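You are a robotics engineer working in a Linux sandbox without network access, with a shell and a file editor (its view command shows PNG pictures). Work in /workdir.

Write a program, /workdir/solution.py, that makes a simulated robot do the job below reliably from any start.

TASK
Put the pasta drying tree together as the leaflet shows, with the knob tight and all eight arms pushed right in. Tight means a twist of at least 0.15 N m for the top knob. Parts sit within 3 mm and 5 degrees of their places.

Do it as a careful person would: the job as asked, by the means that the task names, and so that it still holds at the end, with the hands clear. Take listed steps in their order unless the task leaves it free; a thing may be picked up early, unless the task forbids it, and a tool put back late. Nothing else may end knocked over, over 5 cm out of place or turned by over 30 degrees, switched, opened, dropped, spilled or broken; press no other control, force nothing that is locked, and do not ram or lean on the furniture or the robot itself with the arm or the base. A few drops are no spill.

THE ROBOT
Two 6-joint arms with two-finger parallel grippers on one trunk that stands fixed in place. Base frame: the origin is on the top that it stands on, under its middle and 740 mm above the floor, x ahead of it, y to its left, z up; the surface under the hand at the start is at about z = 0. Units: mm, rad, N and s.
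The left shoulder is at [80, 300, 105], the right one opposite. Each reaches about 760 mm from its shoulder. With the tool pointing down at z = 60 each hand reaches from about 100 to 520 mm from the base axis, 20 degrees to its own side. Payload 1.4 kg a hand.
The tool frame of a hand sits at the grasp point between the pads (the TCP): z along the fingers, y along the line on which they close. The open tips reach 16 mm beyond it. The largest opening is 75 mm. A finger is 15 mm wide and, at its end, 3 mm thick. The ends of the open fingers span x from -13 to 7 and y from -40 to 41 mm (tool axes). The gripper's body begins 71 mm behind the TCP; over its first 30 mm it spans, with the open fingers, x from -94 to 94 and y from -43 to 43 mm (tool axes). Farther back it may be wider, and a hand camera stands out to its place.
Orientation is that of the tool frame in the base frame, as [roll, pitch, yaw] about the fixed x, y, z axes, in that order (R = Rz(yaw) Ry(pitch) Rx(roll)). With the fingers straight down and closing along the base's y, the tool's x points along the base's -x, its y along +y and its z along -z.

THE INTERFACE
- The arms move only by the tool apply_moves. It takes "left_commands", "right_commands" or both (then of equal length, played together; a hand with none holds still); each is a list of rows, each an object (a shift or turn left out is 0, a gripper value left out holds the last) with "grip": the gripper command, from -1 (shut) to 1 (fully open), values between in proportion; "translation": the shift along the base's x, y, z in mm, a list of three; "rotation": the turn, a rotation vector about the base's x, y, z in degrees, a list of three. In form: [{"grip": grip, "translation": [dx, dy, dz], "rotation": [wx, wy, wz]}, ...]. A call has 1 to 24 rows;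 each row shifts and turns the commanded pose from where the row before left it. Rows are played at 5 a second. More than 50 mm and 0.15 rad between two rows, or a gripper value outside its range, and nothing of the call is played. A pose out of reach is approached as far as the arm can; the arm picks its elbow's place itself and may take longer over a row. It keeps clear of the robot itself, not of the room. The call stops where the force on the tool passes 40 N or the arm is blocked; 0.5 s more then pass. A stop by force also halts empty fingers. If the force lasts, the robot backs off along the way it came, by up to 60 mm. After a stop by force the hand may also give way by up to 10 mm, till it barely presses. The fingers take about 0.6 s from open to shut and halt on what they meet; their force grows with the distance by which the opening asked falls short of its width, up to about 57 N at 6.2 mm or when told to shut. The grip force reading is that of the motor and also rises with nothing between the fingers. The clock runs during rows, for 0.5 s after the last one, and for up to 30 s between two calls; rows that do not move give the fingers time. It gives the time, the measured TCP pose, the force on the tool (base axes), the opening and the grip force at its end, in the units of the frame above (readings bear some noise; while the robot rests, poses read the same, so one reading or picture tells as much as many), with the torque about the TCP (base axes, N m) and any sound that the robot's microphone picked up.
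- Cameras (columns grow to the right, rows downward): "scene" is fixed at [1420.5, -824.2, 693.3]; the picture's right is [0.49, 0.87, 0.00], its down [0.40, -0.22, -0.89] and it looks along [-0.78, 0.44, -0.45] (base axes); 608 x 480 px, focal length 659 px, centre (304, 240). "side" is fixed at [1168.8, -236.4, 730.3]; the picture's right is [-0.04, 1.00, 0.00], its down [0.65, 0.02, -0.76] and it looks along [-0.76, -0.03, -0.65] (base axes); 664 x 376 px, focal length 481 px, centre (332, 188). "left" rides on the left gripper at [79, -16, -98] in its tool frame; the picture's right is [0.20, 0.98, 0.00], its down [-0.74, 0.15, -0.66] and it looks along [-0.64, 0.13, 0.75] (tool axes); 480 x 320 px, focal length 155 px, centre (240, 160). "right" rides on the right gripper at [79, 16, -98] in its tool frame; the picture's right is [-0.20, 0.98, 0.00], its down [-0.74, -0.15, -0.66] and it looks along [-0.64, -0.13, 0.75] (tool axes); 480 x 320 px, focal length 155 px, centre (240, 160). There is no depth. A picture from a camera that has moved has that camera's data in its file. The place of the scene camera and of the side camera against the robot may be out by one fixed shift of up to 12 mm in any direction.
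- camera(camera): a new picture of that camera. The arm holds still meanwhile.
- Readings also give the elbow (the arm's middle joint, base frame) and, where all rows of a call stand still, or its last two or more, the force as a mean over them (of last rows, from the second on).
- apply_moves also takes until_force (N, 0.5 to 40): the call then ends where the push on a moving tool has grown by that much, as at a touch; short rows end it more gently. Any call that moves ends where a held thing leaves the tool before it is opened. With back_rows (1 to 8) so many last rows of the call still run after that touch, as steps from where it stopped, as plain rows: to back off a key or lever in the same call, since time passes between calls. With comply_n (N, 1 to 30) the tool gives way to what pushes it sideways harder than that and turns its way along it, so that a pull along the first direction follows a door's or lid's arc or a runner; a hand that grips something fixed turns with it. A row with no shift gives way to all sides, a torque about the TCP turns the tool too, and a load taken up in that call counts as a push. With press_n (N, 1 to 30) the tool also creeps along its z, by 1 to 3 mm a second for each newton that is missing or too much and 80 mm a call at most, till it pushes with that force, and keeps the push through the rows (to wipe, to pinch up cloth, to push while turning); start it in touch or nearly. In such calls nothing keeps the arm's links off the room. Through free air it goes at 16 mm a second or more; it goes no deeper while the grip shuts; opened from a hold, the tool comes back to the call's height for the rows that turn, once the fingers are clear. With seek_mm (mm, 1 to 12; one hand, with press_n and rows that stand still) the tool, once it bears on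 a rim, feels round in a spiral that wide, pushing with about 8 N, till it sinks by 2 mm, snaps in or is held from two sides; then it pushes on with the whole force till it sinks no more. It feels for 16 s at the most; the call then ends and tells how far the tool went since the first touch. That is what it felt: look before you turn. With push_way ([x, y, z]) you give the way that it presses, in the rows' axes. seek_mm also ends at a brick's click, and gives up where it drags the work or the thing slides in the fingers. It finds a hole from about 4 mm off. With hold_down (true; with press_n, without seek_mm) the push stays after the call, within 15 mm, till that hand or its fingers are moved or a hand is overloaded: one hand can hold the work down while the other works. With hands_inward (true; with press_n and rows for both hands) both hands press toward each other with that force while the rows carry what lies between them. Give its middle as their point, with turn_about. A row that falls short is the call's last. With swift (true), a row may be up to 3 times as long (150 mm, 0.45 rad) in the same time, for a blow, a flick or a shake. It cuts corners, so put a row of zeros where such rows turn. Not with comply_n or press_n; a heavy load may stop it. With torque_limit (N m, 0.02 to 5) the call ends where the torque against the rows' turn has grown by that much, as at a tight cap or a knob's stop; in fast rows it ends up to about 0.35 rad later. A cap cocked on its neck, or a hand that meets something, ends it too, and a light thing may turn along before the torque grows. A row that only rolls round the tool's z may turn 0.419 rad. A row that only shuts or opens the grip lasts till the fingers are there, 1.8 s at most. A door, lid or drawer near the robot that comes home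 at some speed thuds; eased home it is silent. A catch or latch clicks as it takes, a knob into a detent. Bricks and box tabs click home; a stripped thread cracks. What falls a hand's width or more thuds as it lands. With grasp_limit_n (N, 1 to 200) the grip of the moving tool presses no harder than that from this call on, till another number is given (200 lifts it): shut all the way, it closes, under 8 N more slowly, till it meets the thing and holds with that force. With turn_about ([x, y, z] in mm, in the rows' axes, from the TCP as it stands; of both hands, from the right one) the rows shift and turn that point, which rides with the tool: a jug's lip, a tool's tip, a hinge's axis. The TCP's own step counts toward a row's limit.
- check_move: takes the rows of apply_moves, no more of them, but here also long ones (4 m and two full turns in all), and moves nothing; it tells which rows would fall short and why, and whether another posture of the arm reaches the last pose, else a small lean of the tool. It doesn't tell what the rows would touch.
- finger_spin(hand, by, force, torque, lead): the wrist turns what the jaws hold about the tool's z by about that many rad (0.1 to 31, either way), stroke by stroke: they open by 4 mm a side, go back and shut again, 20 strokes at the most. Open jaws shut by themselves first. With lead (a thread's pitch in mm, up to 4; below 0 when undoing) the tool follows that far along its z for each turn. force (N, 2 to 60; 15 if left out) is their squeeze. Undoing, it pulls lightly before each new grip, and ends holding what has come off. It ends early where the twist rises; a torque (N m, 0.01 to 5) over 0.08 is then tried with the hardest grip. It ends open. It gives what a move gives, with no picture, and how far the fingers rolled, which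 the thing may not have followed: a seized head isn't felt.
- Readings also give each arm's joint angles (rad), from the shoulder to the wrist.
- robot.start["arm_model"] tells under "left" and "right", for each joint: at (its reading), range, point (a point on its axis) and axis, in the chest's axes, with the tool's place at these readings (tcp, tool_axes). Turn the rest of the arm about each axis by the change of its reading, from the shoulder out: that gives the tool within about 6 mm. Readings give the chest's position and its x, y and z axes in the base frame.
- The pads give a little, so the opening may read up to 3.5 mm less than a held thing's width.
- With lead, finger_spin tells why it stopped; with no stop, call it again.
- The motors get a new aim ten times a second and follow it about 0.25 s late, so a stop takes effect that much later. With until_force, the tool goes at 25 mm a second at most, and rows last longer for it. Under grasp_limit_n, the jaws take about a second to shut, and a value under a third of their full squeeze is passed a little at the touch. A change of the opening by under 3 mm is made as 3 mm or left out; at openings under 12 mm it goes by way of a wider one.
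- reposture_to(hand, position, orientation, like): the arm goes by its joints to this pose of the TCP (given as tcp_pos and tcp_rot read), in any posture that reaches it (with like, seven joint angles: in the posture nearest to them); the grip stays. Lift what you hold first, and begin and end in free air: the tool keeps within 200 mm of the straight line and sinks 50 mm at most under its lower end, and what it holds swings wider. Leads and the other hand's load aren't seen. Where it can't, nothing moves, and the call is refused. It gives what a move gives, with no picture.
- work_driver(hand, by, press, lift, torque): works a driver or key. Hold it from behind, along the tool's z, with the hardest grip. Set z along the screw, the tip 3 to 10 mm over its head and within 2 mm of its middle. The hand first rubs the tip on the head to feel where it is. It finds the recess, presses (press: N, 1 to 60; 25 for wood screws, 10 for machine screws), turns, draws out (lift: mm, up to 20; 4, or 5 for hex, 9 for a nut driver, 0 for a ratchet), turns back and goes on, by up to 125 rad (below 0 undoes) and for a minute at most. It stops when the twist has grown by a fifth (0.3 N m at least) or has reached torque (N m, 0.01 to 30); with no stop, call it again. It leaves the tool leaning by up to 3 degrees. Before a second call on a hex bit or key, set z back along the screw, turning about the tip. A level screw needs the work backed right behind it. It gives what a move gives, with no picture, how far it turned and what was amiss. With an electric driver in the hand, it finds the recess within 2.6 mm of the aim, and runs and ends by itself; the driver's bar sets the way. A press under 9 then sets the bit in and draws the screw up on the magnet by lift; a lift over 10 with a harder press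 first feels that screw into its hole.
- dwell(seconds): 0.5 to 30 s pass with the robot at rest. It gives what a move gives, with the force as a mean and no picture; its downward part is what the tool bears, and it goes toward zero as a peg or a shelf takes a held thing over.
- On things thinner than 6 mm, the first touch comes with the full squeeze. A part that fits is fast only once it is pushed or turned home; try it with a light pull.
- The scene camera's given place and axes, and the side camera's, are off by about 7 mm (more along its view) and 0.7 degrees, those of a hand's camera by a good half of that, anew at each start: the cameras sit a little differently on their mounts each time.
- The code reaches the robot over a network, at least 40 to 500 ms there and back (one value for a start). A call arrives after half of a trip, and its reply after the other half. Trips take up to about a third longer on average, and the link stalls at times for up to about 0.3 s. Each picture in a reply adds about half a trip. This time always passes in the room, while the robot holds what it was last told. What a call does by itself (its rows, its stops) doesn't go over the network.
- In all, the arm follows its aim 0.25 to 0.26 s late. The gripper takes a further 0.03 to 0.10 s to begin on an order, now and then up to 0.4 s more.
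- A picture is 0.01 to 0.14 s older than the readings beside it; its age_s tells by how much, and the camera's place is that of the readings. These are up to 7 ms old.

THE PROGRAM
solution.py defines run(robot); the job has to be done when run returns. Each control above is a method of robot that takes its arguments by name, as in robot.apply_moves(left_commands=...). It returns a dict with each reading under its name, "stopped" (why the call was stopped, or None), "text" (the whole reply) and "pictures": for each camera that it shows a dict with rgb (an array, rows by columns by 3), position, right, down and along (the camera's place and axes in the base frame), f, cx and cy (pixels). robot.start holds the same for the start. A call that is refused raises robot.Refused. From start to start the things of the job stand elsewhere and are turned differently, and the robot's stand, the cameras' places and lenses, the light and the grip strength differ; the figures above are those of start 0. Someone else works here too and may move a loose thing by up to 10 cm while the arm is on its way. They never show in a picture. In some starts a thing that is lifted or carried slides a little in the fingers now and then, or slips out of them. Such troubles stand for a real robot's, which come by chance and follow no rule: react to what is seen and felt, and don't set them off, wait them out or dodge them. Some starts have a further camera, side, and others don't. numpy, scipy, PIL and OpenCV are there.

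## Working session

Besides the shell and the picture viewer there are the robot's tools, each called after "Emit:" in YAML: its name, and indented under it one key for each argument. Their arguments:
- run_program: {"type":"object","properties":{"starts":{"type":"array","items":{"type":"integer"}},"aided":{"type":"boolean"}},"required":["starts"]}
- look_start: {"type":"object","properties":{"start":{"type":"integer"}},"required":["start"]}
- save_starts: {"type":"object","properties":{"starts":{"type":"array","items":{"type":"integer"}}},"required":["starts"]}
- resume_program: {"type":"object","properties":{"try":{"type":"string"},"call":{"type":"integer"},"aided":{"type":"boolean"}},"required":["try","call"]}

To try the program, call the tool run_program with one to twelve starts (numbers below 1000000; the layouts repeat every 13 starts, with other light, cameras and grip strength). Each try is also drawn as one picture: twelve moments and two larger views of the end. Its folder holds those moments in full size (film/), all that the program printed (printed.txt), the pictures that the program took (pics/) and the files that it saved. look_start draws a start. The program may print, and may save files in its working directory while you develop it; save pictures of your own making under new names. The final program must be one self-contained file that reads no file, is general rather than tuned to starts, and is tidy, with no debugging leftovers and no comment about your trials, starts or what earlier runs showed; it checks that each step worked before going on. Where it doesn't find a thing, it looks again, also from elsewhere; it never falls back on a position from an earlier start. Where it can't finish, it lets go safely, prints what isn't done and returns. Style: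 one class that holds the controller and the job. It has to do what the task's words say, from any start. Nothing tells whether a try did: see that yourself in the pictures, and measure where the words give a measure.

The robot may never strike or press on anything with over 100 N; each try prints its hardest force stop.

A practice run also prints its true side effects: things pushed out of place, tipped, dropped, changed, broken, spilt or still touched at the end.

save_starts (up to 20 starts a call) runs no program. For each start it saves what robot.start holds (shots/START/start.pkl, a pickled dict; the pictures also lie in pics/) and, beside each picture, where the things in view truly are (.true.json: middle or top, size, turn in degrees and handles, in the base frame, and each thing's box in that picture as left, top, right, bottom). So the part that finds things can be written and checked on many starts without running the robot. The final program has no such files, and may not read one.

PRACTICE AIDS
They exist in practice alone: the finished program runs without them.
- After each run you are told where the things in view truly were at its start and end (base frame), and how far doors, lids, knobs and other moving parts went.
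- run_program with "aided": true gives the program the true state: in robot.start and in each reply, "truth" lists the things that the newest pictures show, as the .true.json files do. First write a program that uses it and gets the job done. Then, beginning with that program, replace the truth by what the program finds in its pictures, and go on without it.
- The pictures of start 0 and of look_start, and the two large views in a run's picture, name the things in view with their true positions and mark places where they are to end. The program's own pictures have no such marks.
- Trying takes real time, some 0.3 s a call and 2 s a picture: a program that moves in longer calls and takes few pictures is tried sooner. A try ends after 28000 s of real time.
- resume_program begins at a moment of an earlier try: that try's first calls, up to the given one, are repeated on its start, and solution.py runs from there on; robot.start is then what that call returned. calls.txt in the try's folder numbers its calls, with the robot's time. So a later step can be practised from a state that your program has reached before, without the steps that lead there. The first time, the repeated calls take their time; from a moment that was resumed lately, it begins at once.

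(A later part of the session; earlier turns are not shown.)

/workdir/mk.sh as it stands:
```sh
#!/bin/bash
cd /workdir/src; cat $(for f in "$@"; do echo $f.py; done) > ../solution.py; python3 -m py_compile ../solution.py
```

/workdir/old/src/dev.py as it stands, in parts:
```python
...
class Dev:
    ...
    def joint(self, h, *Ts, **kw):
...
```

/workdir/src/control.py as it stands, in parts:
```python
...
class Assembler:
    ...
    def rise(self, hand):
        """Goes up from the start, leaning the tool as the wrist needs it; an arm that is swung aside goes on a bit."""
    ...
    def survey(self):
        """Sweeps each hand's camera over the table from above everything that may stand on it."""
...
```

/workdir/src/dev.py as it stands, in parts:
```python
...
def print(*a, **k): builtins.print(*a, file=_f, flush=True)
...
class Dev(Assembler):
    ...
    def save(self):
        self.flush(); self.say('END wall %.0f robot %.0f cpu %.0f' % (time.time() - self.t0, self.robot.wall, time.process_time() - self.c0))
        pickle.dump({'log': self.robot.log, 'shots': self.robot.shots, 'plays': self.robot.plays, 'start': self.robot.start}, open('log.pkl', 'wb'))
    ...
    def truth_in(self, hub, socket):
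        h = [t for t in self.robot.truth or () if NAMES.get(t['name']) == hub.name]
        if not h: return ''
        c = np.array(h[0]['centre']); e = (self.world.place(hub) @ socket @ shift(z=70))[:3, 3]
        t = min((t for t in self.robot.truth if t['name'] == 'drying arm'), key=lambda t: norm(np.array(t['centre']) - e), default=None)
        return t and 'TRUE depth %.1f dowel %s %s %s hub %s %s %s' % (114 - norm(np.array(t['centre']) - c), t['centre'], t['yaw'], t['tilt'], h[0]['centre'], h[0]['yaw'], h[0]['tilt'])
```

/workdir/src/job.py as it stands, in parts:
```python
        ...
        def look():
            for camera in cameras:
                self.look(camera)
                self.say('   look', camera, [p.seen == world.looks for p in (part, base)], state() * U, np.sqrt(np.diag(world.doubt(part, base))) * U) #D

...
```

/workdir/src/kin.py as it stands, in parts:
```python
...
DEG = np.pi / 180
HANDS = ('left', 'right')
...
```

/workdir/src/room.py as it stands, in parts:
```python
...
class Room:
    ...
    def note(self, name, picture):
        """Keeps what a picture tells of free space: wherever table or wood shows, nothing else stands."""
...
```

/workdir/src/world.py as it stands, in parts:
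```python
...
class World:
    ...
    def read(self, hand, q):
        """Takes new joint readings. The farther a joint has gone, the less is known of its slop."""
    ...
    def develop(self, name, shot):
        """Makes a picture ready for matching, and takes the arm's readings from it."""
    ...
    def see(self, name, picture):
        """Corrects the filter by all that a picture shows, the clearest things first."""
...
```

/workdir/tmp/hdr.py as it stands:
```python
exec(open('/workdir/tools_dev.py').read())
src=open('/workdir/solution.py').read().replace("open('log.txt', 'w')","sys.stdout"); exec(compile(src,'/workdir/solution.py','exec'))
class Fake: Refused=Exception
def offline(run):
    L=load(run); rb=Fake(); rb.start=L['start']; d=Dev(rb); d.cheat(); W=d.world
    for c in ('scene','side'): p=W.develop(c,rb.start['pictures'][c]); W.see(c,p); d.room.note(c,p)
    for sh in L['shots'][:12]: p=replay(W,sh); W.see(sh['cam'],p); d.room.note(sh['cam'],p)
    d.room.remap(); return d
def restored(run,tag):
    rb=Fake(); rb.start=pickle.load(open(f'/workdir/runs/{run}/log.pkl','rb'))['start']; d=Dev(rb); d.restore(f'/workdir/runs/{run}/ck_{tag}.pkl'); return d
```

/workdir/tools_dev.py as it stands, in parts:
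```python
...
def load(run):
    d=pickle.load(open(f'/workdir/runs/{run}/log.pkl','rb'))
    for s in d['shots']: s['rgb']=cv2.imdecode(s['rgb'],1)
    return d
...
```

```bash
cd /workdir; W=190 ./lg 030_start4 | grep -v 'CHECKPOINT\|hover\|at grasp\|FETCH\|PICK' | sed 's/TRUE depth/T/; s/\.0\([],]\)/\1/g; s/\.0 / /g' | head -150
```

```text
[439 #2 t=1044] lifted 11.2 True [-0.79 -0.22 -3.94 -0.05 0.42 0.43] [0.32 1.09 0.44 1.13 0.31 0.5 ]
[439 #2 t=1044] PLANT left pale hub [ 0.06 1. -0. ] [-66.53 -12.32 150.37 -48.74 -53.38 -89.88] cam [-14.03 103.93 1.24] closing z -1.00
[442 #2 t=1056] observer True [-167.59 140.15 -41.22]
[443 #3 t=1056] look left [1, 1] [ 0.25 0.9 -31.76] [-0.61 -0.09] lean [ 0.04 -0.02 0.07] 
[444 #4 t=1056] look right [1, 1] [ 0.08 -0.14 -31.62] [-0.46 1.16] lean [0.04 0.1 0.05] T -30.2 dowel [311, 50, 222] -7 89 hub [304, -94, 223] -4 0
[447 #4 t=1070] settled [ 0.43 -0.33 -6.34]
[448 #5 t=1070] look left [1, 1] [-0.16 0.46 -5.69] [ 0.23 -0.27] lean [0.01 0.02 0.04] 
[449 #6 t=1070] look right [1, 1] [-0.16 0.31 -5.74] [ 0.23 -0.05] lean [0.01 0.02 0.03] T -4.3 dowel [312, 24, 223] -4 90 hub [304, -94, 223] -4 0
[451 #6 t=1082] settled [ -2.29 -0.29 -10.04]
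[452 #7 t=1082] look left [1, 1] [-2.69 -0.24 -9.41] [0.08 0.14] lean [-0.01 -0.01 0.07] 
[453 #8 t=1082] look right [1, 1] [-2.68 -0.3 -9.44] [0.07 0.27] lean [-0. -0.02 0.07] T -7.3 dowel [312, 27, 220] -6 90 hub [304, -94, 223] -4 0
[455 #8 t=1094] settled [-0.21 -0.28 -6.66]
[456 #9 t=1094] look left [1, 1] [ 0.05 -0.2 -6.39] [-0.04 0.03] lean [-0.04 -0.06 0.08] 
[457 #10 t=1094] look right [1, 1] [ 0.06 -0.24 -6.42] [-0.04 0.1 ] lean [-0.04 -0.06 0.09] T -4.3 dowel [313, 24, 223] -6 90 hub [304, -94, 223] -4 0
[459 #10 t=1102] pushed [ 2.28 -0.72 5.51] miss [ 0.42 -1.64 0.59 0.09 -0.2 -0.02] [0.7, 0, 0.7]
[460 #11 t=1102] look left [1, 1] [ 2.39 2.69 -0.67] [-2.37 -0.45] lean [ 0.78 -3.05 7.12] 
[461 #12 t=1102] look right [1, 1] [ 2.36 0.98 -0.53] [-2.24 -0.66] lean [ 0.75 -1.23 6.67] T 0.7 dowel [312, 12, 224] -7 90 hub [304, -101, 223] -3 2
[463 #12 t=1110] pushed [ 0.1 -0.48 4.74] miss [-0.84 0.81 0.56 0.16 0.21 -0.28] [-0.1, -0.3, -0.5]
[464 #13 t=1110] look left [1, 1] [-0.19 0.34 11.4 ] [ 1.33 -0.13] lean [ 0.13 -2.16 0.55] 
[465 #14 t=1110] look right [1, 1] [-0.12 0.25 11.42] [ 1.35 -0.12] lean [ 0.1 -2.83 0.23] T 11.8 dowel [313, 7, 225] 5 91 hub [307, -95, 223] -3 1
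[467 #14 t=1118] pushed [ 0.51 0.17 17.45] miss [ 0.08 -0.34 -0.23 0.09 -0.06 -0.15] [-0.3, 0.8, 0.1]
[468 #15 t=1118] look left [1, 1] [ 0.14 0.68 15.71] [-0.76 0.67] lean [ 0.46 -4.03 2.46] 
[469 #16 t=1118] look right [1, 1] [ 0.18 0.37 15.78] [-0.72 0.14] lean [ 0.44 -3.94 2.13] T 16.9 dowel [313, 0, 223] -6 90 hub [308, -97, 223] -3 1
[471 #16 t=1126] pushed [ 1.45 -0.8 21.11] miss [-0.75 -1.61 0.48 0. -0.19 0.15] [-0.4, 0.3, 0.2]
[472 #17 t=1126] look left [1, 1] [ 1.18 2.39 15.81] [-1.81 0.5 ] lean [ 1.16 -7.26 7.95] 
[473 #18 t=1126] look right [1, 1] [ 1.13 1.19 15.83] [-1.73 0.31] lean [ 1.19 -6.15 8.1 ] T 16.9 dowel [314, -5, 225] -1 90 hub [309, -102, 224] -3 3
[475 #18 t=1134] pushed [ 0.89 -1.79 18.67] miss [-2.24 -0.7 0.86 0.1 -0.53 -0.19] [-0.5, 0.7, 1.2]
[476 #19 t=1134] look left [1, 1] [-0.08 -0.2 15.74] [-0.6 1.14] lean [ 1.45 -8.45 10.9 ] 
[477 #20 t=1134] look right [1, 1] [ 0. -0.06 15.84] [-0.54 0.87] lean [ 1.46 -9.12 10.31] T 16.8 dowel [317, -8, 227] 12 92 hub [312, -105, 224] -3 3
[479 #20 t=1142] pushed [ 0.14 -0.48 16.39] miss [-2.07 -0.16 -0.54 0.09 -0.63 0.01] [-0.9, 1.7, 0.1]
[480 #21 t=1142] look left [1, 1] [ 0.05 0.24 15.71] [-0.47 0.6 ] lean [ 1.7 -9.73 11.55] 
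[481 #22 t=1142] look right [1, 1] [ 0.09 0.08 15.82] [-0.42 0.57] lean [ 1.73 -9.9 11.15] T 16.8 dowel [318, -9, 227] 16 92 hub [313, -106, 224] -3 3
[483 #22 t=1150] pushed [ 0.31 -0.44 17.99] miss [ 0.23 -0.02 0.6 0.16 0.11 -0.26] [-0.1, 1.3, 0.5]
[484 #23 t=1150] look left [1, 1] [ 0.17 0.52 15.82] [-0.5 0.52] lean [ 1.88 -11.31 13.47] 
[485 #24 t=1150] look right [1, 1] [ 0.21 0.14 15.86] [-0.46 0.64] lean [ 1.89 -11.49 13.16] T 16.8 dowel [320, -11, 227] 16 92 hub [314, -108, 224] -4 3
[487 #24 t=1158] pushed [-0.07 2.26 17.22] miss [ 0.7 0.16 -1.96 -0.04 0.2 -0.09] [-0.4, 0.5, -0.2]
[488 #25 t=1158] look left [1, 1] [ 0.18 1.6 15.65] [-0.15 0.54] lean [ 1.97 -11.41 15.22] 
[489 #26 t=1158] look right [1, 1] [ 0.24 0.95 15.8 ] [-0.05 0.17] lean [ 1.93 -10.88 14.99] T 17.7 dowel [320, -13, 227] 17 92 hub [313, -109, 224] -4 3
[491 #26 t=1166] pushed [ 0.38 -2.15 16.23] miss [-0.84 -0.51 1.51 -0.22 -0.5 0.08] [0.2, 1.3, 0.6]
[492 #27 t=1166] look left [1, 1] [-0.01 0.13 15.86] [-0.12 0.16] lean [ 2.04 -13.04 16.13] 
[493 #28 t=1166] look right [1, 1] [-0. -0.02 15.89] [-0.12 0.2 ] lean [ 2.05 -13.13 16.02] T 16.7 dowel [323, -14, 227] 16 92 hub [316, -111, 224] -4 3
[496 #29 t=1171] look left [1, 1] [ 0.43 -0.03 16.98] [-2.33 0.27] lean [ 0.97 -5.82 7.34] 
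[497 #30 t=1171] look right [1, 1] [ 0.41 0.18 16.47] [-2.39 -0.97] lean [ 0.87 -5.75 7.24] T 15.4 dowel [319, -3, 220] -26 87 hub [309, -101, 223] -5 0
[506 #32 t=1194] lifted 11.3 True [ 0.15 0.02 0.08 -0.06 0.02 0.16] [0.35 1.07 0.4 1.19 0.34 0.5 ]
[506 #32 t=1194] PLANT right pale hub [-0.1 -1. -0. ] [ 6.04 -31.99 116.72 61.99 -14.01 100.11] cam [-116.79 -39.56 23.52] closing z 0.50
[508 #32 t=1204] observer True [ -32.83 -170.75 48.73]
[509 #33 t=1204] look right [1, 1] [ -1.56 5.89 -34.24] [ 0.29 -0.36] lean [ 0.09 -0.24 0.4 ] 
[510 #34 t=1204] look left [1, 1] [ -0.68 5.57 -34.28] [-0.27 -0.14] lean [-0.07 -0.25 0.45] T -33.3 dowel [300, -248, 222] 174 90 hub [309, -101, 223] -5 0
[513 #34 t=1218] settled [-0.71 2.51 -7.81]
[514 #35 t=1218] look right [1, 1] [-0.79 2.54 -8.19] [-0.02 -0.22] lean [-0.11 -0.14 0.65] 
[515 #36 t=1218] look left [1, 1] [-0.86 2.55 -8.18] [ 0. -0.23] lean [-0.2 -0.14 0.6 ] T -7.3 dowel [300, -222, 222] 175 90 hub [309, -101, 223] -5 0
[517 #36 t=1230] settled [-0.52 -0.39 -8.39]
[518 #37 t=1230] look right [1, 1] [-0.4 0.06 -8.68] [0.04 0.02] lean [-0.22 -0.13 0.69] 
[519 #38 t=1230] look left [1, 1] [-0.42 0.05 -8.67] [-0. 0.01] lean [-0.25 -0.08 0.65] T -7.5 dowel [298, -222, 223] 175 90 hub [309, -101, 223] -5 0
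[521 #38 t=1242] settled [ 0.18 -1.04 -8.18]
[522 #39 t=1242] look right [1, 1] [ 0.07 0.4 -9.27] [ 0.2 -0.17] lean [-0.26 -0.05 0.83] 
[523 #40 t=1242] look left [1, 1] [ 0.19 0.34 -9.25] [ 0.14 -0.16] lean [-0.31 -0.04 0.8 ] T -8.5 dowel [298, -223, 224] 175 90 hub [309, -101, 223] -5 0
[525 #40 t=1250] pushed [ 2.7 -0.16 4.48] miss [ 0.09 0.7 -1.86 -0.27 0.11 0.09] [1, 1.2, 1.3]
[526 #41 t=1250] look right [1, 1] [ 1.58 -0.62 -1.12] [-1.5 -0.78] lean [0.73 0.84 5.81] 
[527 #42 t=1250] look left [1, 1] [ 1.52 -0.67 -1.11] [-1.61 -0.8 ] lean [0.79 0.58 5.96] T 0.5 dowel [299, -208, 226] 175 90 hub [309, -95, 223] -4 2
[529 #42 t=1258] pushed [-0.22 0.41 4.66] miss [-0.47 0.08 0.64 0.35 -0.14 0.01] [2.2, 1, 0.7]
[530 #43 t=1258] look right [1, 1] [0.14 0.76 7.45] [ 1.07 -0.58] lean [0.49 0.91 3.3 ] 
[531 #44 t=1258] look left [1, 1] [0.4 0.59 7.48] [ 1.06 -0.69] lean [0.47 1.21 3.01] T 8.7 dowel [302, -203, 227] 178 88 hub [309, -98, 223] -3 1
[533 #44 t=1266] pushed [-0.24 -0.19 15.07] miss [ 1.32 -0.3 0.97 -0.43 0.33 -0.16] [0, -0.5, 0.9]
[534 #45 t=1266] look right [1, 1] [ 0.57 0.4 15.89] [0.16 0.15] lean [0.34 1.09 2.11] 
[535 #46 t=1266] look left [0, 1] [ 0.6 0.36 15.89] [0.16 0.09] lean [0.29 1.24 1.93] T 16.8 dowel [303, -196, 225] 177 89 hub [309, -99, 223] -4 1
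[537 #46 t=1274] pushed [ 0.61 1.63 20.16] miss [-1.66 1.42 -0.46 -0.32 -0.15 0.15] [-1.4, 0.9, -1.7]
[538 #47 t=1274] look right [1, 1] [ 0.43 0.51 15.57] [-1.29 0.11] lean [0.91 2.44 6.8 ] 
[539 #48 t=1274] look left [1, 1] [ 0.3 0.54 15.54] [-1.13 0.02] lean [1. 2.32 6.94] T 16.8 dowel [305, -191, 225] 177 89 hub [311, -94, 223] -4 2
[541 #48 t=1283] pushed [ 0.56 -0.58 19.66] miss [-1.27 -0.49 -1.89 -0.24 -0.53 0.15] [1.6, -2.6, 2.5]
[542 #49 t=1283] look right [1, 1] [ 0.14 0.52 15.86] [-0.33 -0.47] lean [ 1.31 2.25 10.48] 
[543 #50 t=1283] look left [1, 1] [ 0.67 0.24 15.91] [-0.98 -0.25] lean [ 1.34 2.72 10.01] T 17.7 dowel [304, -188, 227] 178 88 hub [311, -92, 223] -4 3
[545 #50 t=1291] pushed [ 0.77 0.62 17.71] miss [-0.98 0.68 -0.81 -0.09 -0.08 0.21] [-1.1, -0.2, -0.4]
[546 #51 t=1291] look right [1, 1] [ 0.45 0.32 16.02] [ 0.1 -0.19] lean [ 1.34 3.65 11.58] 
[547 #52 t=1291] look left [1, 1] [ 0.81 0.16 15.99] [-0.19 -0.05] lean [ 1.39 3.31 12.14] T 16.6 dowel [305, -186, 229] 179 87 hub [312, -89, 224] -4 3
[549 #52 t=1299] pushed [ 0.11 0.48 17.18] miss [ 0.11 0.58 0.23 -0.06 0.03 -0.13] [-1.6, -1.8, -1.6]
[550 #53 t=1299] look right [1, 1] [ 0.27 0.4 16.02] [ 0.13 -0.21] lean [ 1.36 4.22 12.93] 
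[551 #54 t=1299] look left [1, 1] [ 0.58 0.24 16.05] [-0.13 -0.13] lean [ 1.42 4.49 12.71] T 16.6 dowel [307, -186, 229] 179 87 hub [314, -89, 224] -4 3
[554 #55 t=1304] look right [1, 1] [ 0.39 -0.16 16.93] [-2.02 1.99] lean [0.19 1.22 2.33] 
[555 #56 t=1304] look left [1, 1] [ 0.39 -0.16 16.93] [-1.89 1.92] lean [0.18 1.01 2.58] T 15.9 dowel [306, -196, 220] 178 92 hub [309, -98, 223] -3 0
[564 #58 t=1327] lifted 11.2 True [-1.95 -0.03 0.85 -0.06 0.43 0.11] [0.27 0.81 0.6 0.84 0.26 0.49]
[564 #58 t=1327] PLANT left pale hub [-1. 0.06 -0. ] [-87.09 1.76 95.08 50.21 -26.47 96.1 ] cam [-102.5 -74.69 69.47] closing z 0.50
[566 #58 t=1334] observer True [-98.6 112.48 18.8 ]
[567 #59 t=1334] look left [1, 1] [ 2.53 3.34 -30.86] [-0.04 0.11] lean [ 0.03 0.07 -0.09] 
[568 #60 t=1334] look right [1, 1] [ 2.27 3.57 -30.36] [ 0.54 -0.37] lean [-0. -0.01 0. ] T -29.1 dowel [166, -93, 225] 86 90 hub [309, -98, 223] -3 0
[571 #60 t=1348] settled [-1.51 -0.77 -8.78]
[572 #61 t=1348] look left [1, 1] [-1.31 1.14 -9.41] [ 0.08 -0.18] lean [0.01 0.03 0.01] 
[573 #62 t=1348] look right [1, 1] [-1.31 1.2 -9.23] [ 0.08 -0.19] lean [-0.01 0. 0. ] T -8.2 dowel [187, -92, 221] 86 90 hub [309, -98, 223] -3 0
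[575 #62 t=1360] settled [ 2.41 0.35 -7.54]
[576 #63 t=1360] look left [1, 1] [ 2.78 1.84 -7.88] [-0.11 0.01] lean [-0.02 0.03 0.01] 
[577 #64 t=1360] look right [1, 1] [ 2.85 1.81 -7.74] [-0.13 0.02] lean [-0.02 0.05 -0.01] T -7.1 dowel [188, -93, 224] 86 90 hub [309, -98, 223] -3 0
[579 #64 t=1372] settled [ 0.17 -0.32 -8.63]
[580 #65 t=1372] look left [1, 1] [ 0.61 1.01 -9.11] [ 0.04 -0.06] lean [-0.01 0.08 -0.01] 
[581 #66 t=1372] look right [1, 1] [ 0.56 1.06 -8.97] [ 0.06 -0.08] lean [-0.01 0.07 -0.01] T -8.2 dowel [187, -92, 222] 86 90 hub [309, -98, 223] -3 0
[583 #66 t=1380] pushed [ 0.69 -1.18 6.29] miss [ 1.26 -0.67 0.35 0.34 0.22 0.01] [-0.5, 0.5, -1.9]
[584 #67 t=1380] look left [1, 1] [ 0.78 -0.27 4.24] [ 0.08 -0.46] lean [-0.02 1.35 0.84] 
[585 #68 t=1380] look right [1, 1] [ 0.91 -0.22 4.46] [-0.08 -0.29] lean [-0.03 1.23 0.11] T 4.8 dowel [200, -93, 223] 86 90 hub [309, -99, 223] -3 0
[587 #68 t=1388] pushed [ 0.4 0.02 11.29] miss [ 0.73 0.3 0.34 -0.12 0.17 -0.15] [-0.5, 0.8, -0.4]
[588 #69 t=1388] look left [1, 1] [ 0.56 -0.18 11.11] [-0.04 -0.26] lean [-0.06 2.69 -0.17] 
[589 #70 t=1388] look right [1, 1] [ 0.52 -0.1 11.12] [-0.08 -0.22] lean [-0.01 2.36 0.03] T 11.9 dowel [207, -95, 222] 87 90 hub [309, -100, 223] -3 1
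[591 #70 t=1396] pushed [-0.06 0.42 15.36] miss [-1.52 0.1 -0.85 -0.03 -0.15 0.16] [-0.6, -0.3, 0.4]
[592 #71 t=1396] look left [1, 1] [ 0.24 0.08 15.61] [ 0.17 -0.26] lean [-0.1 3.86 -0.61] 
[593 #72 t=1396] look right [1, 1] [ 0.39 0.01 15.57] [ 0.06 -0.15] lean [-0.03 3.4 -0.2 ] T 15.9 dowel [211, -97, 223] 87 90 hub [309, -101, 223] -3 1
[595 #72 t=1404] pushed [ 0.88 -0.22 20.6 ] miss [-0.44 0.04 -1.19 -0.28 0.04 -0.04] [-0.3, -0.6, 0.9]
[596 #73 t=1404] look left [1, 1] [ 0.83 -0.18 16.35] [-0.93 0.28] lean [0.36 4.8 3.24] 
[597 #74 t=1404] look right [1, 1] [ 0.85 -0.05 16.46] [-1.02 0.46] lean [0.42 4.45 3.19] T 16.9 dowel [215, -98, 223] 87 90 hub [312, -103, 223] -3 2
[600 #75 t=1409] look left [1, 1] [ 0.28 -0.23 16.65] [-1.75 1.6 ] lean [-0.03 0.26 0. ] 
[601 #76 t=1409] look right [1, 1] [ 0.34 -0.27 15.8 ] [-1.92 1.86] lean [ 0.03 0.23 -0.16] T 15.9 dowel [211, -96, 220] 87 93 hub [309, -98, 223] -3 0
[610 #78 t=1429] lifted 11.1 True [-1.35 -0.03 0.52 0.04 -0.34 0.15] [0.37 0.67 0.36 0.73 0.42 0.49]
[610 #78 t=1429] PLANT right pale hub [ 1. -0.05 0.01] [ 6.24 12.82 87.6 47.59 -54.96 31.2 ] cam [-66.4 -66.73 -8.88] closing z 0.87
[614 #78 t=1449] observer True [-76.01 68.61 65.46]
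[615 #79 t=1449] look right [1, 0] [ 2.52 -2.25 -37.02] [0.17 0.12] lean [-0.01 0.06 0.04] 
[616 #80 t=1449] look left [1, 1] [ 2.13 -1.9 -37.89] [0.24 0.06] lean [-0.08 0.42 0.54] T -37.4 dowel [460, -108, 226] 89 91 hub [309, -98, 223] -3 0
[619 #80 t=1463] settled [ 2.21 -0.21 -10.39]
[620 #81 t=1463] look right [1, 1] [ 2.51 -0.61 -10.19] [-0.09 -0.04] lean [-0.01 0.48 0.55] 
[621 #82 t=1463] look left [1, 1] [ 2.35 -0.32 -10.24] [-0.03 -0.05] lean [-0.01 0.46 0.59] T -9.2 dowel [432, -105, 225] 88 90 hub [309, -98, 223] -3 0
[623 #82 t=1475] settled [-0.38 0.5 -7.96]
[624 #83 t=1475] look right [1, 1] [-0.48 0.1 -7.58] [-0.06 -0.03] lean [-0.04 0.48 0.56] 
[625 #84 t=1475] look left [1, 1] [-0.58 0.3 -7.59] [-0.03 -0.05] lean [-0.04 0.5 0.58] T -7.2 dowel [430, -104, 222] 88 90 hub [309, -98, 223] -3 0
[627 #84 t=1487] settled [ 2.16 0.1 -8.52]
[628 #85 t=1487] look right [1, 1] [ 2.32 -0.25 -8.26] [0.36 0.09] lean [-0.07 0.5 0.57] 
[629 #86 t=1487] look left [1, 1] [ 2.31 -0.12 -8.28] [0.41 0.09] lean [-0.08 0.48 0.59] T -7.2 dowel [430, -104, 226] 89 91 hub [309, -98, 223] -3 0
[631 #86 t=1495] pushed [0.25 0.3 6.13] miss [ 1.19 0.02 0.27 -0.02 0.03 -0.11] [1.4, -0.3, 0.7]
[632 #87 t=1495] look right [1, 1] [ 0.75 -0.71 6.31] [0.15 0.75] lean [-0.1 0.61 -0.2 ] 
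[633 #88 t=1495] look left [1, 1] [ 0.53 -0.38 6.11] [0.1 0.75] lean [-0.04 0.22 0.18] T 6.9 dowel [416, -103, 223] 87 90 hub [309, -98, 223] -3 0
[635 #88 t=1503] pushed [-0.5 -0.14 11.82] miss [-0.28 -0.9 -0.13 -0.11 -0.22 0.28] [1.2, 0.4, 0.7]
[636 #89 t=1503] look right [1, 1] [ 0.38 -0.52 12.73] [-0.14 0.14] lean [-0.21 0.04 -0.25] 
[637 #90 t=1503] look left [1, 1] [ 0.13 -0.16 12.59] [-0.13 0.25] lean [-0.15 0.02 0.17] T 12.8 dowel [410, -104, 222] 86 90 hub [309, -98, 223] -3 0
[639 #90 t=1511] pushed [ 0.45 0.24 18.04] miss [-0.52 0.73 0.47 -0.15 0.27 -0.14] [1.1, -1.1, 0.4]
[640 #91 t=1511] look right [1, 1] [ 0.81 -1.17 16.96] [-0.32 0.97] lean [-0.15 0.42 1.06] 
[641 #92 t=1511] look left [1, 1] [ 0.29 -0.41 17.06] [-0.06 0.55] lean [-0.08 0.06 1.04] T 16.9 dowel [405, -104, 223] 86 90 hub [308, -99, 223] -4 0
[643 #92 t=1519] pushed [ 1.36 -0.33 23.04] miss [-0.21 1.31 -1.17 -0.22 -0.16 -0.19] [0.8, -0.7, 0.2]
[644 #93 t=1519] look right [1, 1] [ 1.19 -0.79 16.91] [-1.59 0.78] lean [ 0.68 -0.15 7.37] 
[645 #94 t=1519] look left [1, 1] [ 0.79 -0.22 16.57] [-1.37 0.66] lean [ 0.8 -0.2 7.76] T 16.7 dowel [398, -105, 225] 87 90 hub [301, -98, 223] -4 2
[648 #95 t=1525] look right [1, 0] [ 0.5 0.13 16.92] [-2.9 -0.75] lean [ 0.67 -2.11 7.01] 
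[649 #96 t=1525] look left [1, 1] [ 0.33 -0.02 14.84] [-2.44 0.23] lean [-0.06 -0.87 2.13] T 17.8 dowel [405, -105, 220] 81 88 hub [309, -99, 223] -4 0
[658 #98 t=1546] lifted 11.5 True [-1.37 -0.18 -3.05 -0.03 0.03 0.34] [0.35 1.12 0.34 1.14 0.33 0.49]
[658 #98 t=1546] PLANT right dark hub [-0.65 0.76 -0.01] [ 81.52 -18.51 109.97 41.07 44.19 -63.72] cam [-35.93 110.5 1.43] closing z -0.87
[662 #98 t=1565] observer True [-109.23 -20.77 57.58]
[663 #99 t=1565] look right [1, 1] [ -1.5 -0.42 -25.68] [-0.97 -0.4 ] lean [ 0.02 -0.67 0.9 ] 
[664 #100 t=1565] look left [1, 1] [ -1.42 -0.08 -25.8 ] [-1.06 -0.73] lean [ 0. -0.71 0.91] T -25.8 dowel [219, 8, 276] 41 91 hub [309, -99, 279] 40 0
[667 #100 t=1579] settled [ 1.66 -2.11 -6.57]
[668 #101 t=1579] look right [1, 0] [ 0.61 -1.38 -6.56] [0.1 0.18] lean [ 0.05 -1.04 1.06] 
[669 #102 t=1579] look left [1, 1] [ 0.63 -1.42 -6.6 ] [0.14 0.24] lean [ 0.05 -1.03 1.13] T -7.4 dowel [231, -6, 280] 41 90 hub [309, -99, 279] 40 0
[670 #102 t=1586] settled [ 0.77 0.11 -7.25]
[671 #103 t=1586] look right [1, 0] [-0.07 0.72 -7.19] [-0.05 -0.01] lean [ 0.05 -1.14 1.19] 
[672 #104 t=1586] look left [1, 1] [ 0.01 0.93 -7.29] [-0.04 0.02] lean [ 0.05 -1.16 1.25] T -7.9 dowel [229, -7, 279] 41 90 hub [309, -99, 279] 40 0
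[674 #104 t=1598] settled [ 1.75 0.93 -8.14]
[675 #105 t=1598] look right [1, 0] [ 1.3 1.49 -6.87] [-0.04 -0.13] lean [ 0.01 -1.3 1.32] 
[676 #106 t=1598] look left [1, 1] [ 1.24 1.36 -6.87] [-0.03 -0.12] lean [-0. -1.3 1.34] T -7.9 dowel [229, -7, 280] 41 90 hub [309, -99, 279] 40 0
```

View /workdir/runs/030_start4/film.png

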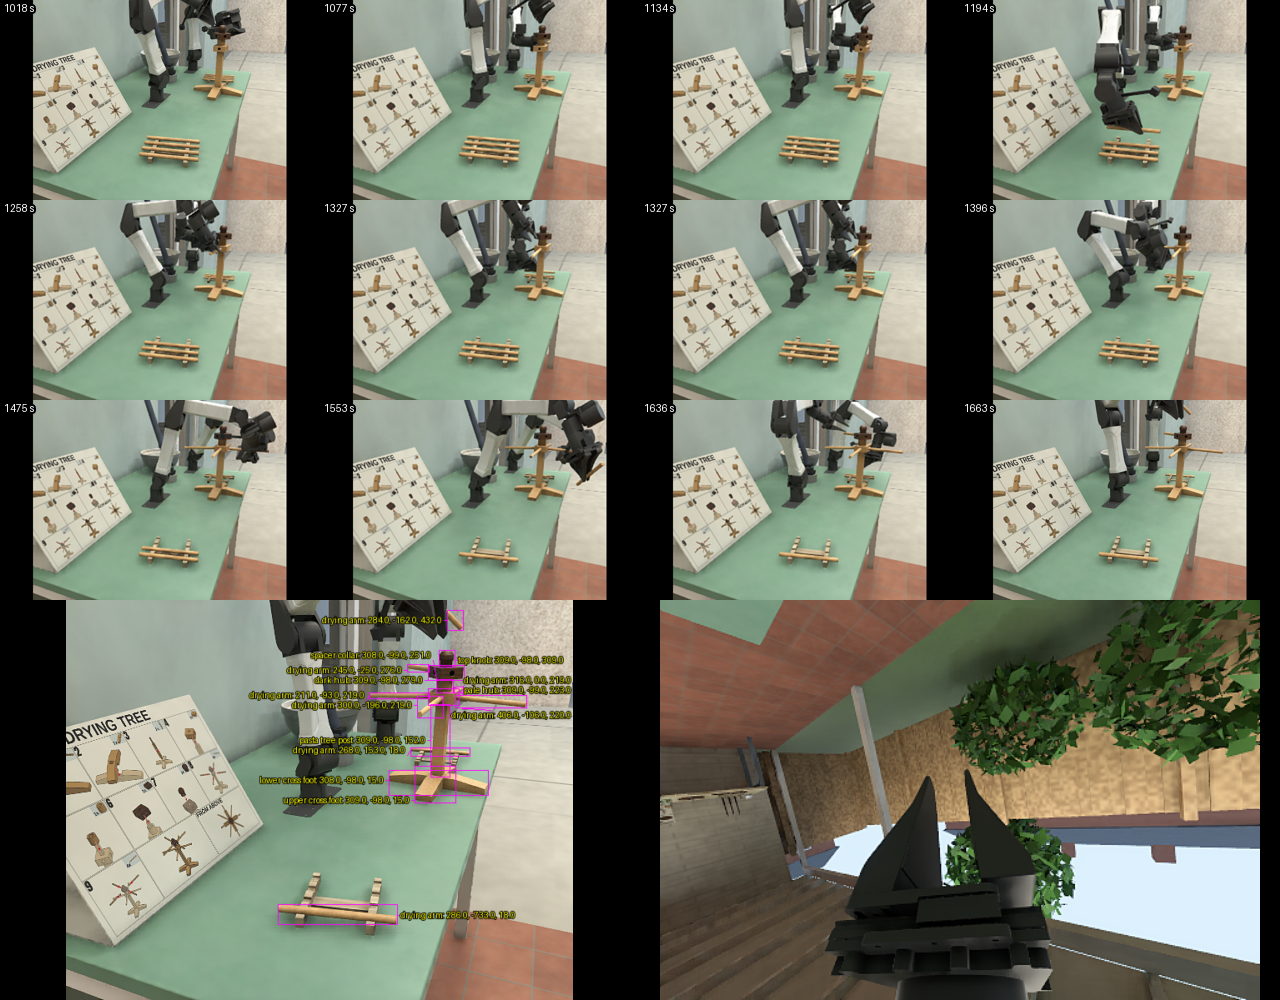

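```bash
cd /workdir
W=190 ./lg 030_start4 | grep -v 'hover\|at grasp\|look right' | sed 's/TRUE depth/T/; s/\.0\([],]\)/\1/g; s/\.0 / /g' | tail -24; tail -22 runs/030_start4/log.txt | cut -c1-150 | head -18
```

```text
[669 #102 t=1579] look left [1, 1] [ 0.63 -1.42 -6.6 ] [0.14 0.24] lean [ 0.05 -1.03 1.13] T -7.4 dowel [231, -6, 280] 41 90 hub [309, -99, 279] 40 0
[670 #102 t=1586] settled [ 0.77 0.11 -7.25]
[672 #104 t=1586] look left [1, 1] [ 0.01 0.93 -7.29] [-0.04 0.02] lean [ 0.05 -1.16 1.25] T -7.9 dowel [229, -7, 279] 41 90 hub [309, -99, 279] 40 0
[674 #104 t=1598] settled [ 1.75 0.93 -8.14]
[676 #106 t=1598] look left [1, 1] [ 1.24 1.36 -6.87] [-0.03 -0.12] lean [-0. -1.3 1.34] T -7.9 dowel [229, -7, 280] 41 90 hub [309, -99, 279] 40 0
[678 #106 t=1606] pushed [ 1.02 -0.08 5.71] miss [ 0.72 -0.23 -0.02 0.21 -0.01 -0.11] [-1.4, 0.6, -0.3]
[680 #108 t=1606] look left [1, 1] [0.24 0.18 1.04] [-1.08 0.51] lean [ 0.36 -0.37 4.62] T 0.5 dowel [237, -16, 279] 42 90 hub [311, -102, 279] 40 1
[682 #108 t=1614] pushed [ 0.12 -0.92 7.15] miss [-0.06 -0.32 1.01 -0.03 -0.04 0.27] [0, 0.2, -0.7]
[684 #110 t=1614] look left [1, 1] [ 0.25 0.24 12.5 ] [ 0.88 -0.31] lean [-0.12 -0.99 0.4 ] T 12.6 dowel [243, -21, 280] 39 89 hub [309, -98, 279] 40 0
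[686 #110 t=1622] pushed [ 1.19 0.19 18.95] miss [ 0.57 -1.24 -0.65 0.12 0.03 0.33] [0.1, -1.5, -0.3]
[688 #112 t=1622] look left [1, 1] [ 0.26 0.42 16.77] [-0.29 0.16] lean [ 0.09 -1.1 2.37] T 16.2 dowel [246, -26, 279] 41 90 hub [310, -100, 279] 40 0
[692 #114 t=1628] look left [1, 1] [ 0.52 0.1 16.97] [-2.12 0.25] lean [-0.07 -1.27 0.87] T 16.9 dowel [245, -25, 276] 43 92 hub [309, -98, 279] 40 0
[692 #114 t=1628] CHECKPOINT planted5 wall 854 robot 829 cpu 26
[692 #114 t=1628] FETCH dowel direct 6.3 left detour inf None
[692 #114 t=1628] PICK left [ 2.04 7.61 1.39 88.45 67.87 -74.22] [-24.57 13.95 115.88 51.82 17.91 -27.65]
[700 #116 t=1646] lifted 11.1 True [-2.39 -0.37 0.19 -0.01 -0.61 0.54] [0.26 0.74 0.41 0.89 0.27 0.49]
[700 #116 t=1646] PLANT left dark hub [-0.76 -0.65 -0. ] [-87.81 20.43 69.69 41.45 -42.61 64.56] cam [ -44.75 -105.25 28.31] closing z 0.87
 | 704 check_move None ['left hand would fall short: row 10, 11 (row 10: the arm would meet the other arm; short by 8 mm and 0.052 rad; no clear posture reaches the last pose from here; i
 d.plant(hand, hub, d.SOCKETS[k]); d.checkpoint('planted%d' % sum(b.fitted for b in d.dowels))
 q0 = dict(self.world.joints); super().play(commands, **kw)
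 raise Failure(f'the {hand} arm would come too near the robot')
<run_path>.Failure: the left arm would come too near the robot

[704 #116 t=1662] END wall 890 robot 861 cpu 30
    d.plant(hand, hub, d.SOCKETS[k]); d.checkpoint('planted%d' % sum(b.fitted for b in d.dowels))
    ~~~~~~~^^^^^^^^^^^^^^^^^^^^^^^^^
  File "solution.py", line 1562, in plant
    self.travel(hand, ik(hand, tool(-30)))
    ~~~~~~~~~~~^^^^^^^^^^^^^^^^^^^^^^^^^^^
  File "solution.py", line 1230, in travel
    self.follow(hand, path)
    ~~~~~~~~~~~^^^^^^^^^^^^
  File "solution.py", line 1173, in follow
    self.play({hand: self.track(hand, np.array([np.interp(stops[1:], marks, joint) for joint in readings.T]).T, push)})
    ~~~~~~~~~^^^^^^^^^^^^^^^^^^^^^^^^^^^^^^^^^^^^^^^^^^^^^^^^^^^^^^^^^^^^^^^^^^^^^^^^^^^^^^^^^^^^^^^^^^^^^^^^^^^^^^^^^^
  File "solution.py", line 1654, in play
    q0 = dict(self.world.joints); super().play(commands, **kw)
                                  ~~~~~~~~~~~~^^^^^^^^^^^^^^^^
  File "solution.py", line 1125, in play
    self.vet(hand, q)
    ~~~~~~~~^^^^^^^^^
  File "solution.py", line 1143, in vet
```

```bash
cd /workdir && grep check_move runs/030_start4/log.txt | cut -c1-900; cat > tmp/v.py <<'EOF'
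exec(open('/workdir/tmp/hdr.py').read())
L=load('030_start4')
# settle repeatability: for each dither play, command centre minus readings
for h,q0,c,q1,held,n in L['plays']:
    if len(c)==23 and np.allclose(c[-1],c[-2]) and np.abs(c[0]-c[2]).max()>0.02 and n in (446,447,450,451,454,455,570,571,574,575,578,579,618,619,622,623,626,627):
        print(n,h,'cmd-read',(c[-1]-q1)/DEG,' start off',(q0-c[-1])/DEG,'amp',(c[0]-c[-1])/DEG/1.55, 'q',np.round(q1/DEG) if n in(446,570,618) else '')
EOF
./py tmp/v.py
```

```text
  | 704 check_move None ['left hand would fall short: row 10, 11 (row 10: the arm would meet the other arm; short by 8.0 mm and 0.052 rad; no clear posture reaches the last pose from here; it does with the tool turned by [-0.175, -0.192, -0.035] rad about the base axes)']
446 left cmd-read [ 0.12 -0.11 -0.61  0.32  0.25 -0.12]  start off [-0.13  0.46  0.18 -0.33 -0.27  0.31] amp [ 0.32  0.78 -1.08  1.14 -0.65  0.55] q [-64. -14. 151. -46. -50. -91.]
447 left cmd-read [ 0.04 -0.17 -0.07 -0.53 -0.07 -0.19]  start off [-0.21  0.17  0.82 -0.57 -0.45  0.22] amp [ 0.32  0.78 -1.08  1.14 -0.65  0.55] q 
450 left cmd-read [ 0.27  0.2  -0.26  0.18  0.36 -0.38]  start off [-0.34  0.4  -0.35  1.17 -0.22 -0.06] amp [ 0.32  0.78 -1.08  1.14 -0.65  0.55] q 
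451 left cmd-read [ 0.03  0.27 -0.72  0.    0.21 -0.18]  start off [-0.45 -0.5   0.33 -0.62 -0.64  0.55] amp [ 0.32  0.78 -1.08  1.14 -0.65  0.55] q 
454 left cmd-read [ 0.08  0.24 -0.53 -0.18  0.06 -0.18]  start off [-0.06 -0.28  0.91  0.44 -0.49 -0.33] amp [ 0.32  0.77 -1.08  1.14 -0.65  0.55] q 
455 left cmd-read [ 0.27 -0.13 -0.26 -0.33  0.42 -0.09]  start off [-0.08 -0.23  0.43  0.33  0.12  0.18] amp [ 0.32  0.77 -1.08  1.14 -0.65  0.55] q 
570 left cmd-read [ 0.06 -0.15 -0.35  0.11 -0.25 -0.05]  start off [-0.18  0.24 -0.02  0.45  0.15 -0.09] amp [ 0.32  0.95 -1.1   0.94 -0.73  0.55] q [-88.   2.  95.  51. -27.  95.]
571 left cmd-read [ 0.18 -0.21 -0.58 -0.11 -0.15 -0.  ]  start off [-0.1   0.14  0.27 -0.16  0.35  0.1 ] amp [ 0.32  0.95 -1.1   0.94 -0.73  0.55] q 
574 left cmd-read [ 0.08 -0.29 -0.39  0.11 -0.27  0.1 ]  start off [-0.33  0.34  0.7  -0.09  0.23 -0.  ] amp [ 0.32  0.95 -1.1   0.94 -0.73  0.55] q 
575 left cmd-read [ 0.09 -0.31 -0.17  0.05 -0.1   0.04]  start off [-0.03  0.36  0.28 -0.26  0.35 -0.18] amp [ 0.32  0.95 -1.1   0.94 -0.73  0.55] q 
578 left cmd-read [ 0.17 -0.37  0.05 -0.28 -0.15  0.07]  start off [-0.11  0.42 -0.11 -0.33  0.04 -0.04] amp [ 0.32  0.95 -1.1   0.94 -0.73  0.55] q 
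579 left cmd-read [ 0.24 -0.25 -0.18 -0.19 -0.13  0.08]  start off [-0.24  0.43 -0.27  0.55  0.15 -0.08] amp [ 0.32  0.95 -1.1   0.94 -0.73  0.55] q 
618 right cmd-read [ 0.35 -1.5   1.59 -1.6  -0.38  0.8 ]  start off [-0.2   1.87 -1.96  1.74  0.18 -0.88] amp [ 0.32  1.07 -1.09  0.9  -0.77  0.55] q [  6.  15.  85.  48. -55.  32.]
619 right cmd-read [ 0.37 -1.54  1.72 -1.49 -0.4   0.71]  start off [-0.64  2.3  -2.39  2.41  0.61 -1.42] amp [ 0.32  1.07 -1.09  0.9  -0.77  0.55] q 
622 right cmd-read [ 0.32 -1.78  1.74 -1.37 -0.26  0.6 ]  start off [-0.49  1.89 -2.26  1.81  0.25 -0.73] amp [ 0.32  1.07 -1.09  0.9  -0.77  0.55] q 
623 right cmd-read [ 0.25 -1.72  1.47 -1.19 -0.46  0.45]  start off [-0.31  2.07 -2.08  1.43  0.17 -0.52] amp [ 0.32  1.07 -1.09  0.9  -0.77  0.55] q 
626 right cmd-read [ 0.24 -1.73  1.81 -1.23 -0.42  0.55]  start off [-0.21  1.58 -1.08  0.86  0.51 -0.36] amp [ 0.32  1.07 -1.09  0.9  -0.77  0.55] q 
627 right cmd-read [ 0.25 -1.8   2.15 -1.35 -0.25  0.61]  start off [-0.21  1.74 -2.05  1.23  0.42 -0.6 ] amp [ 0.32  1.07 -1.09  0.9  -0.77  0.55] q 
```

```bash
cd /workdir
cat > src/x4.py <<'EOF'

def run(robot):
    d = Dev(robot)
    try:
        for c, shot in robot.start['pictures'].items():
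            p = d.world.develop(c, shot); d.world.see(c, p)
            if c not in HANDS: d.room.note(c, p)
        for h in HANDS: d.rise(h)
        for c in d.world.cameras: d.look(c)
        d.survey()
    except Exception:
        print(traceback.format_exc())
    finally:
        d.save()
EOF
./mk.sh kin shapes picture world room control job knob arms dev x4
```

```text
(no output)
```

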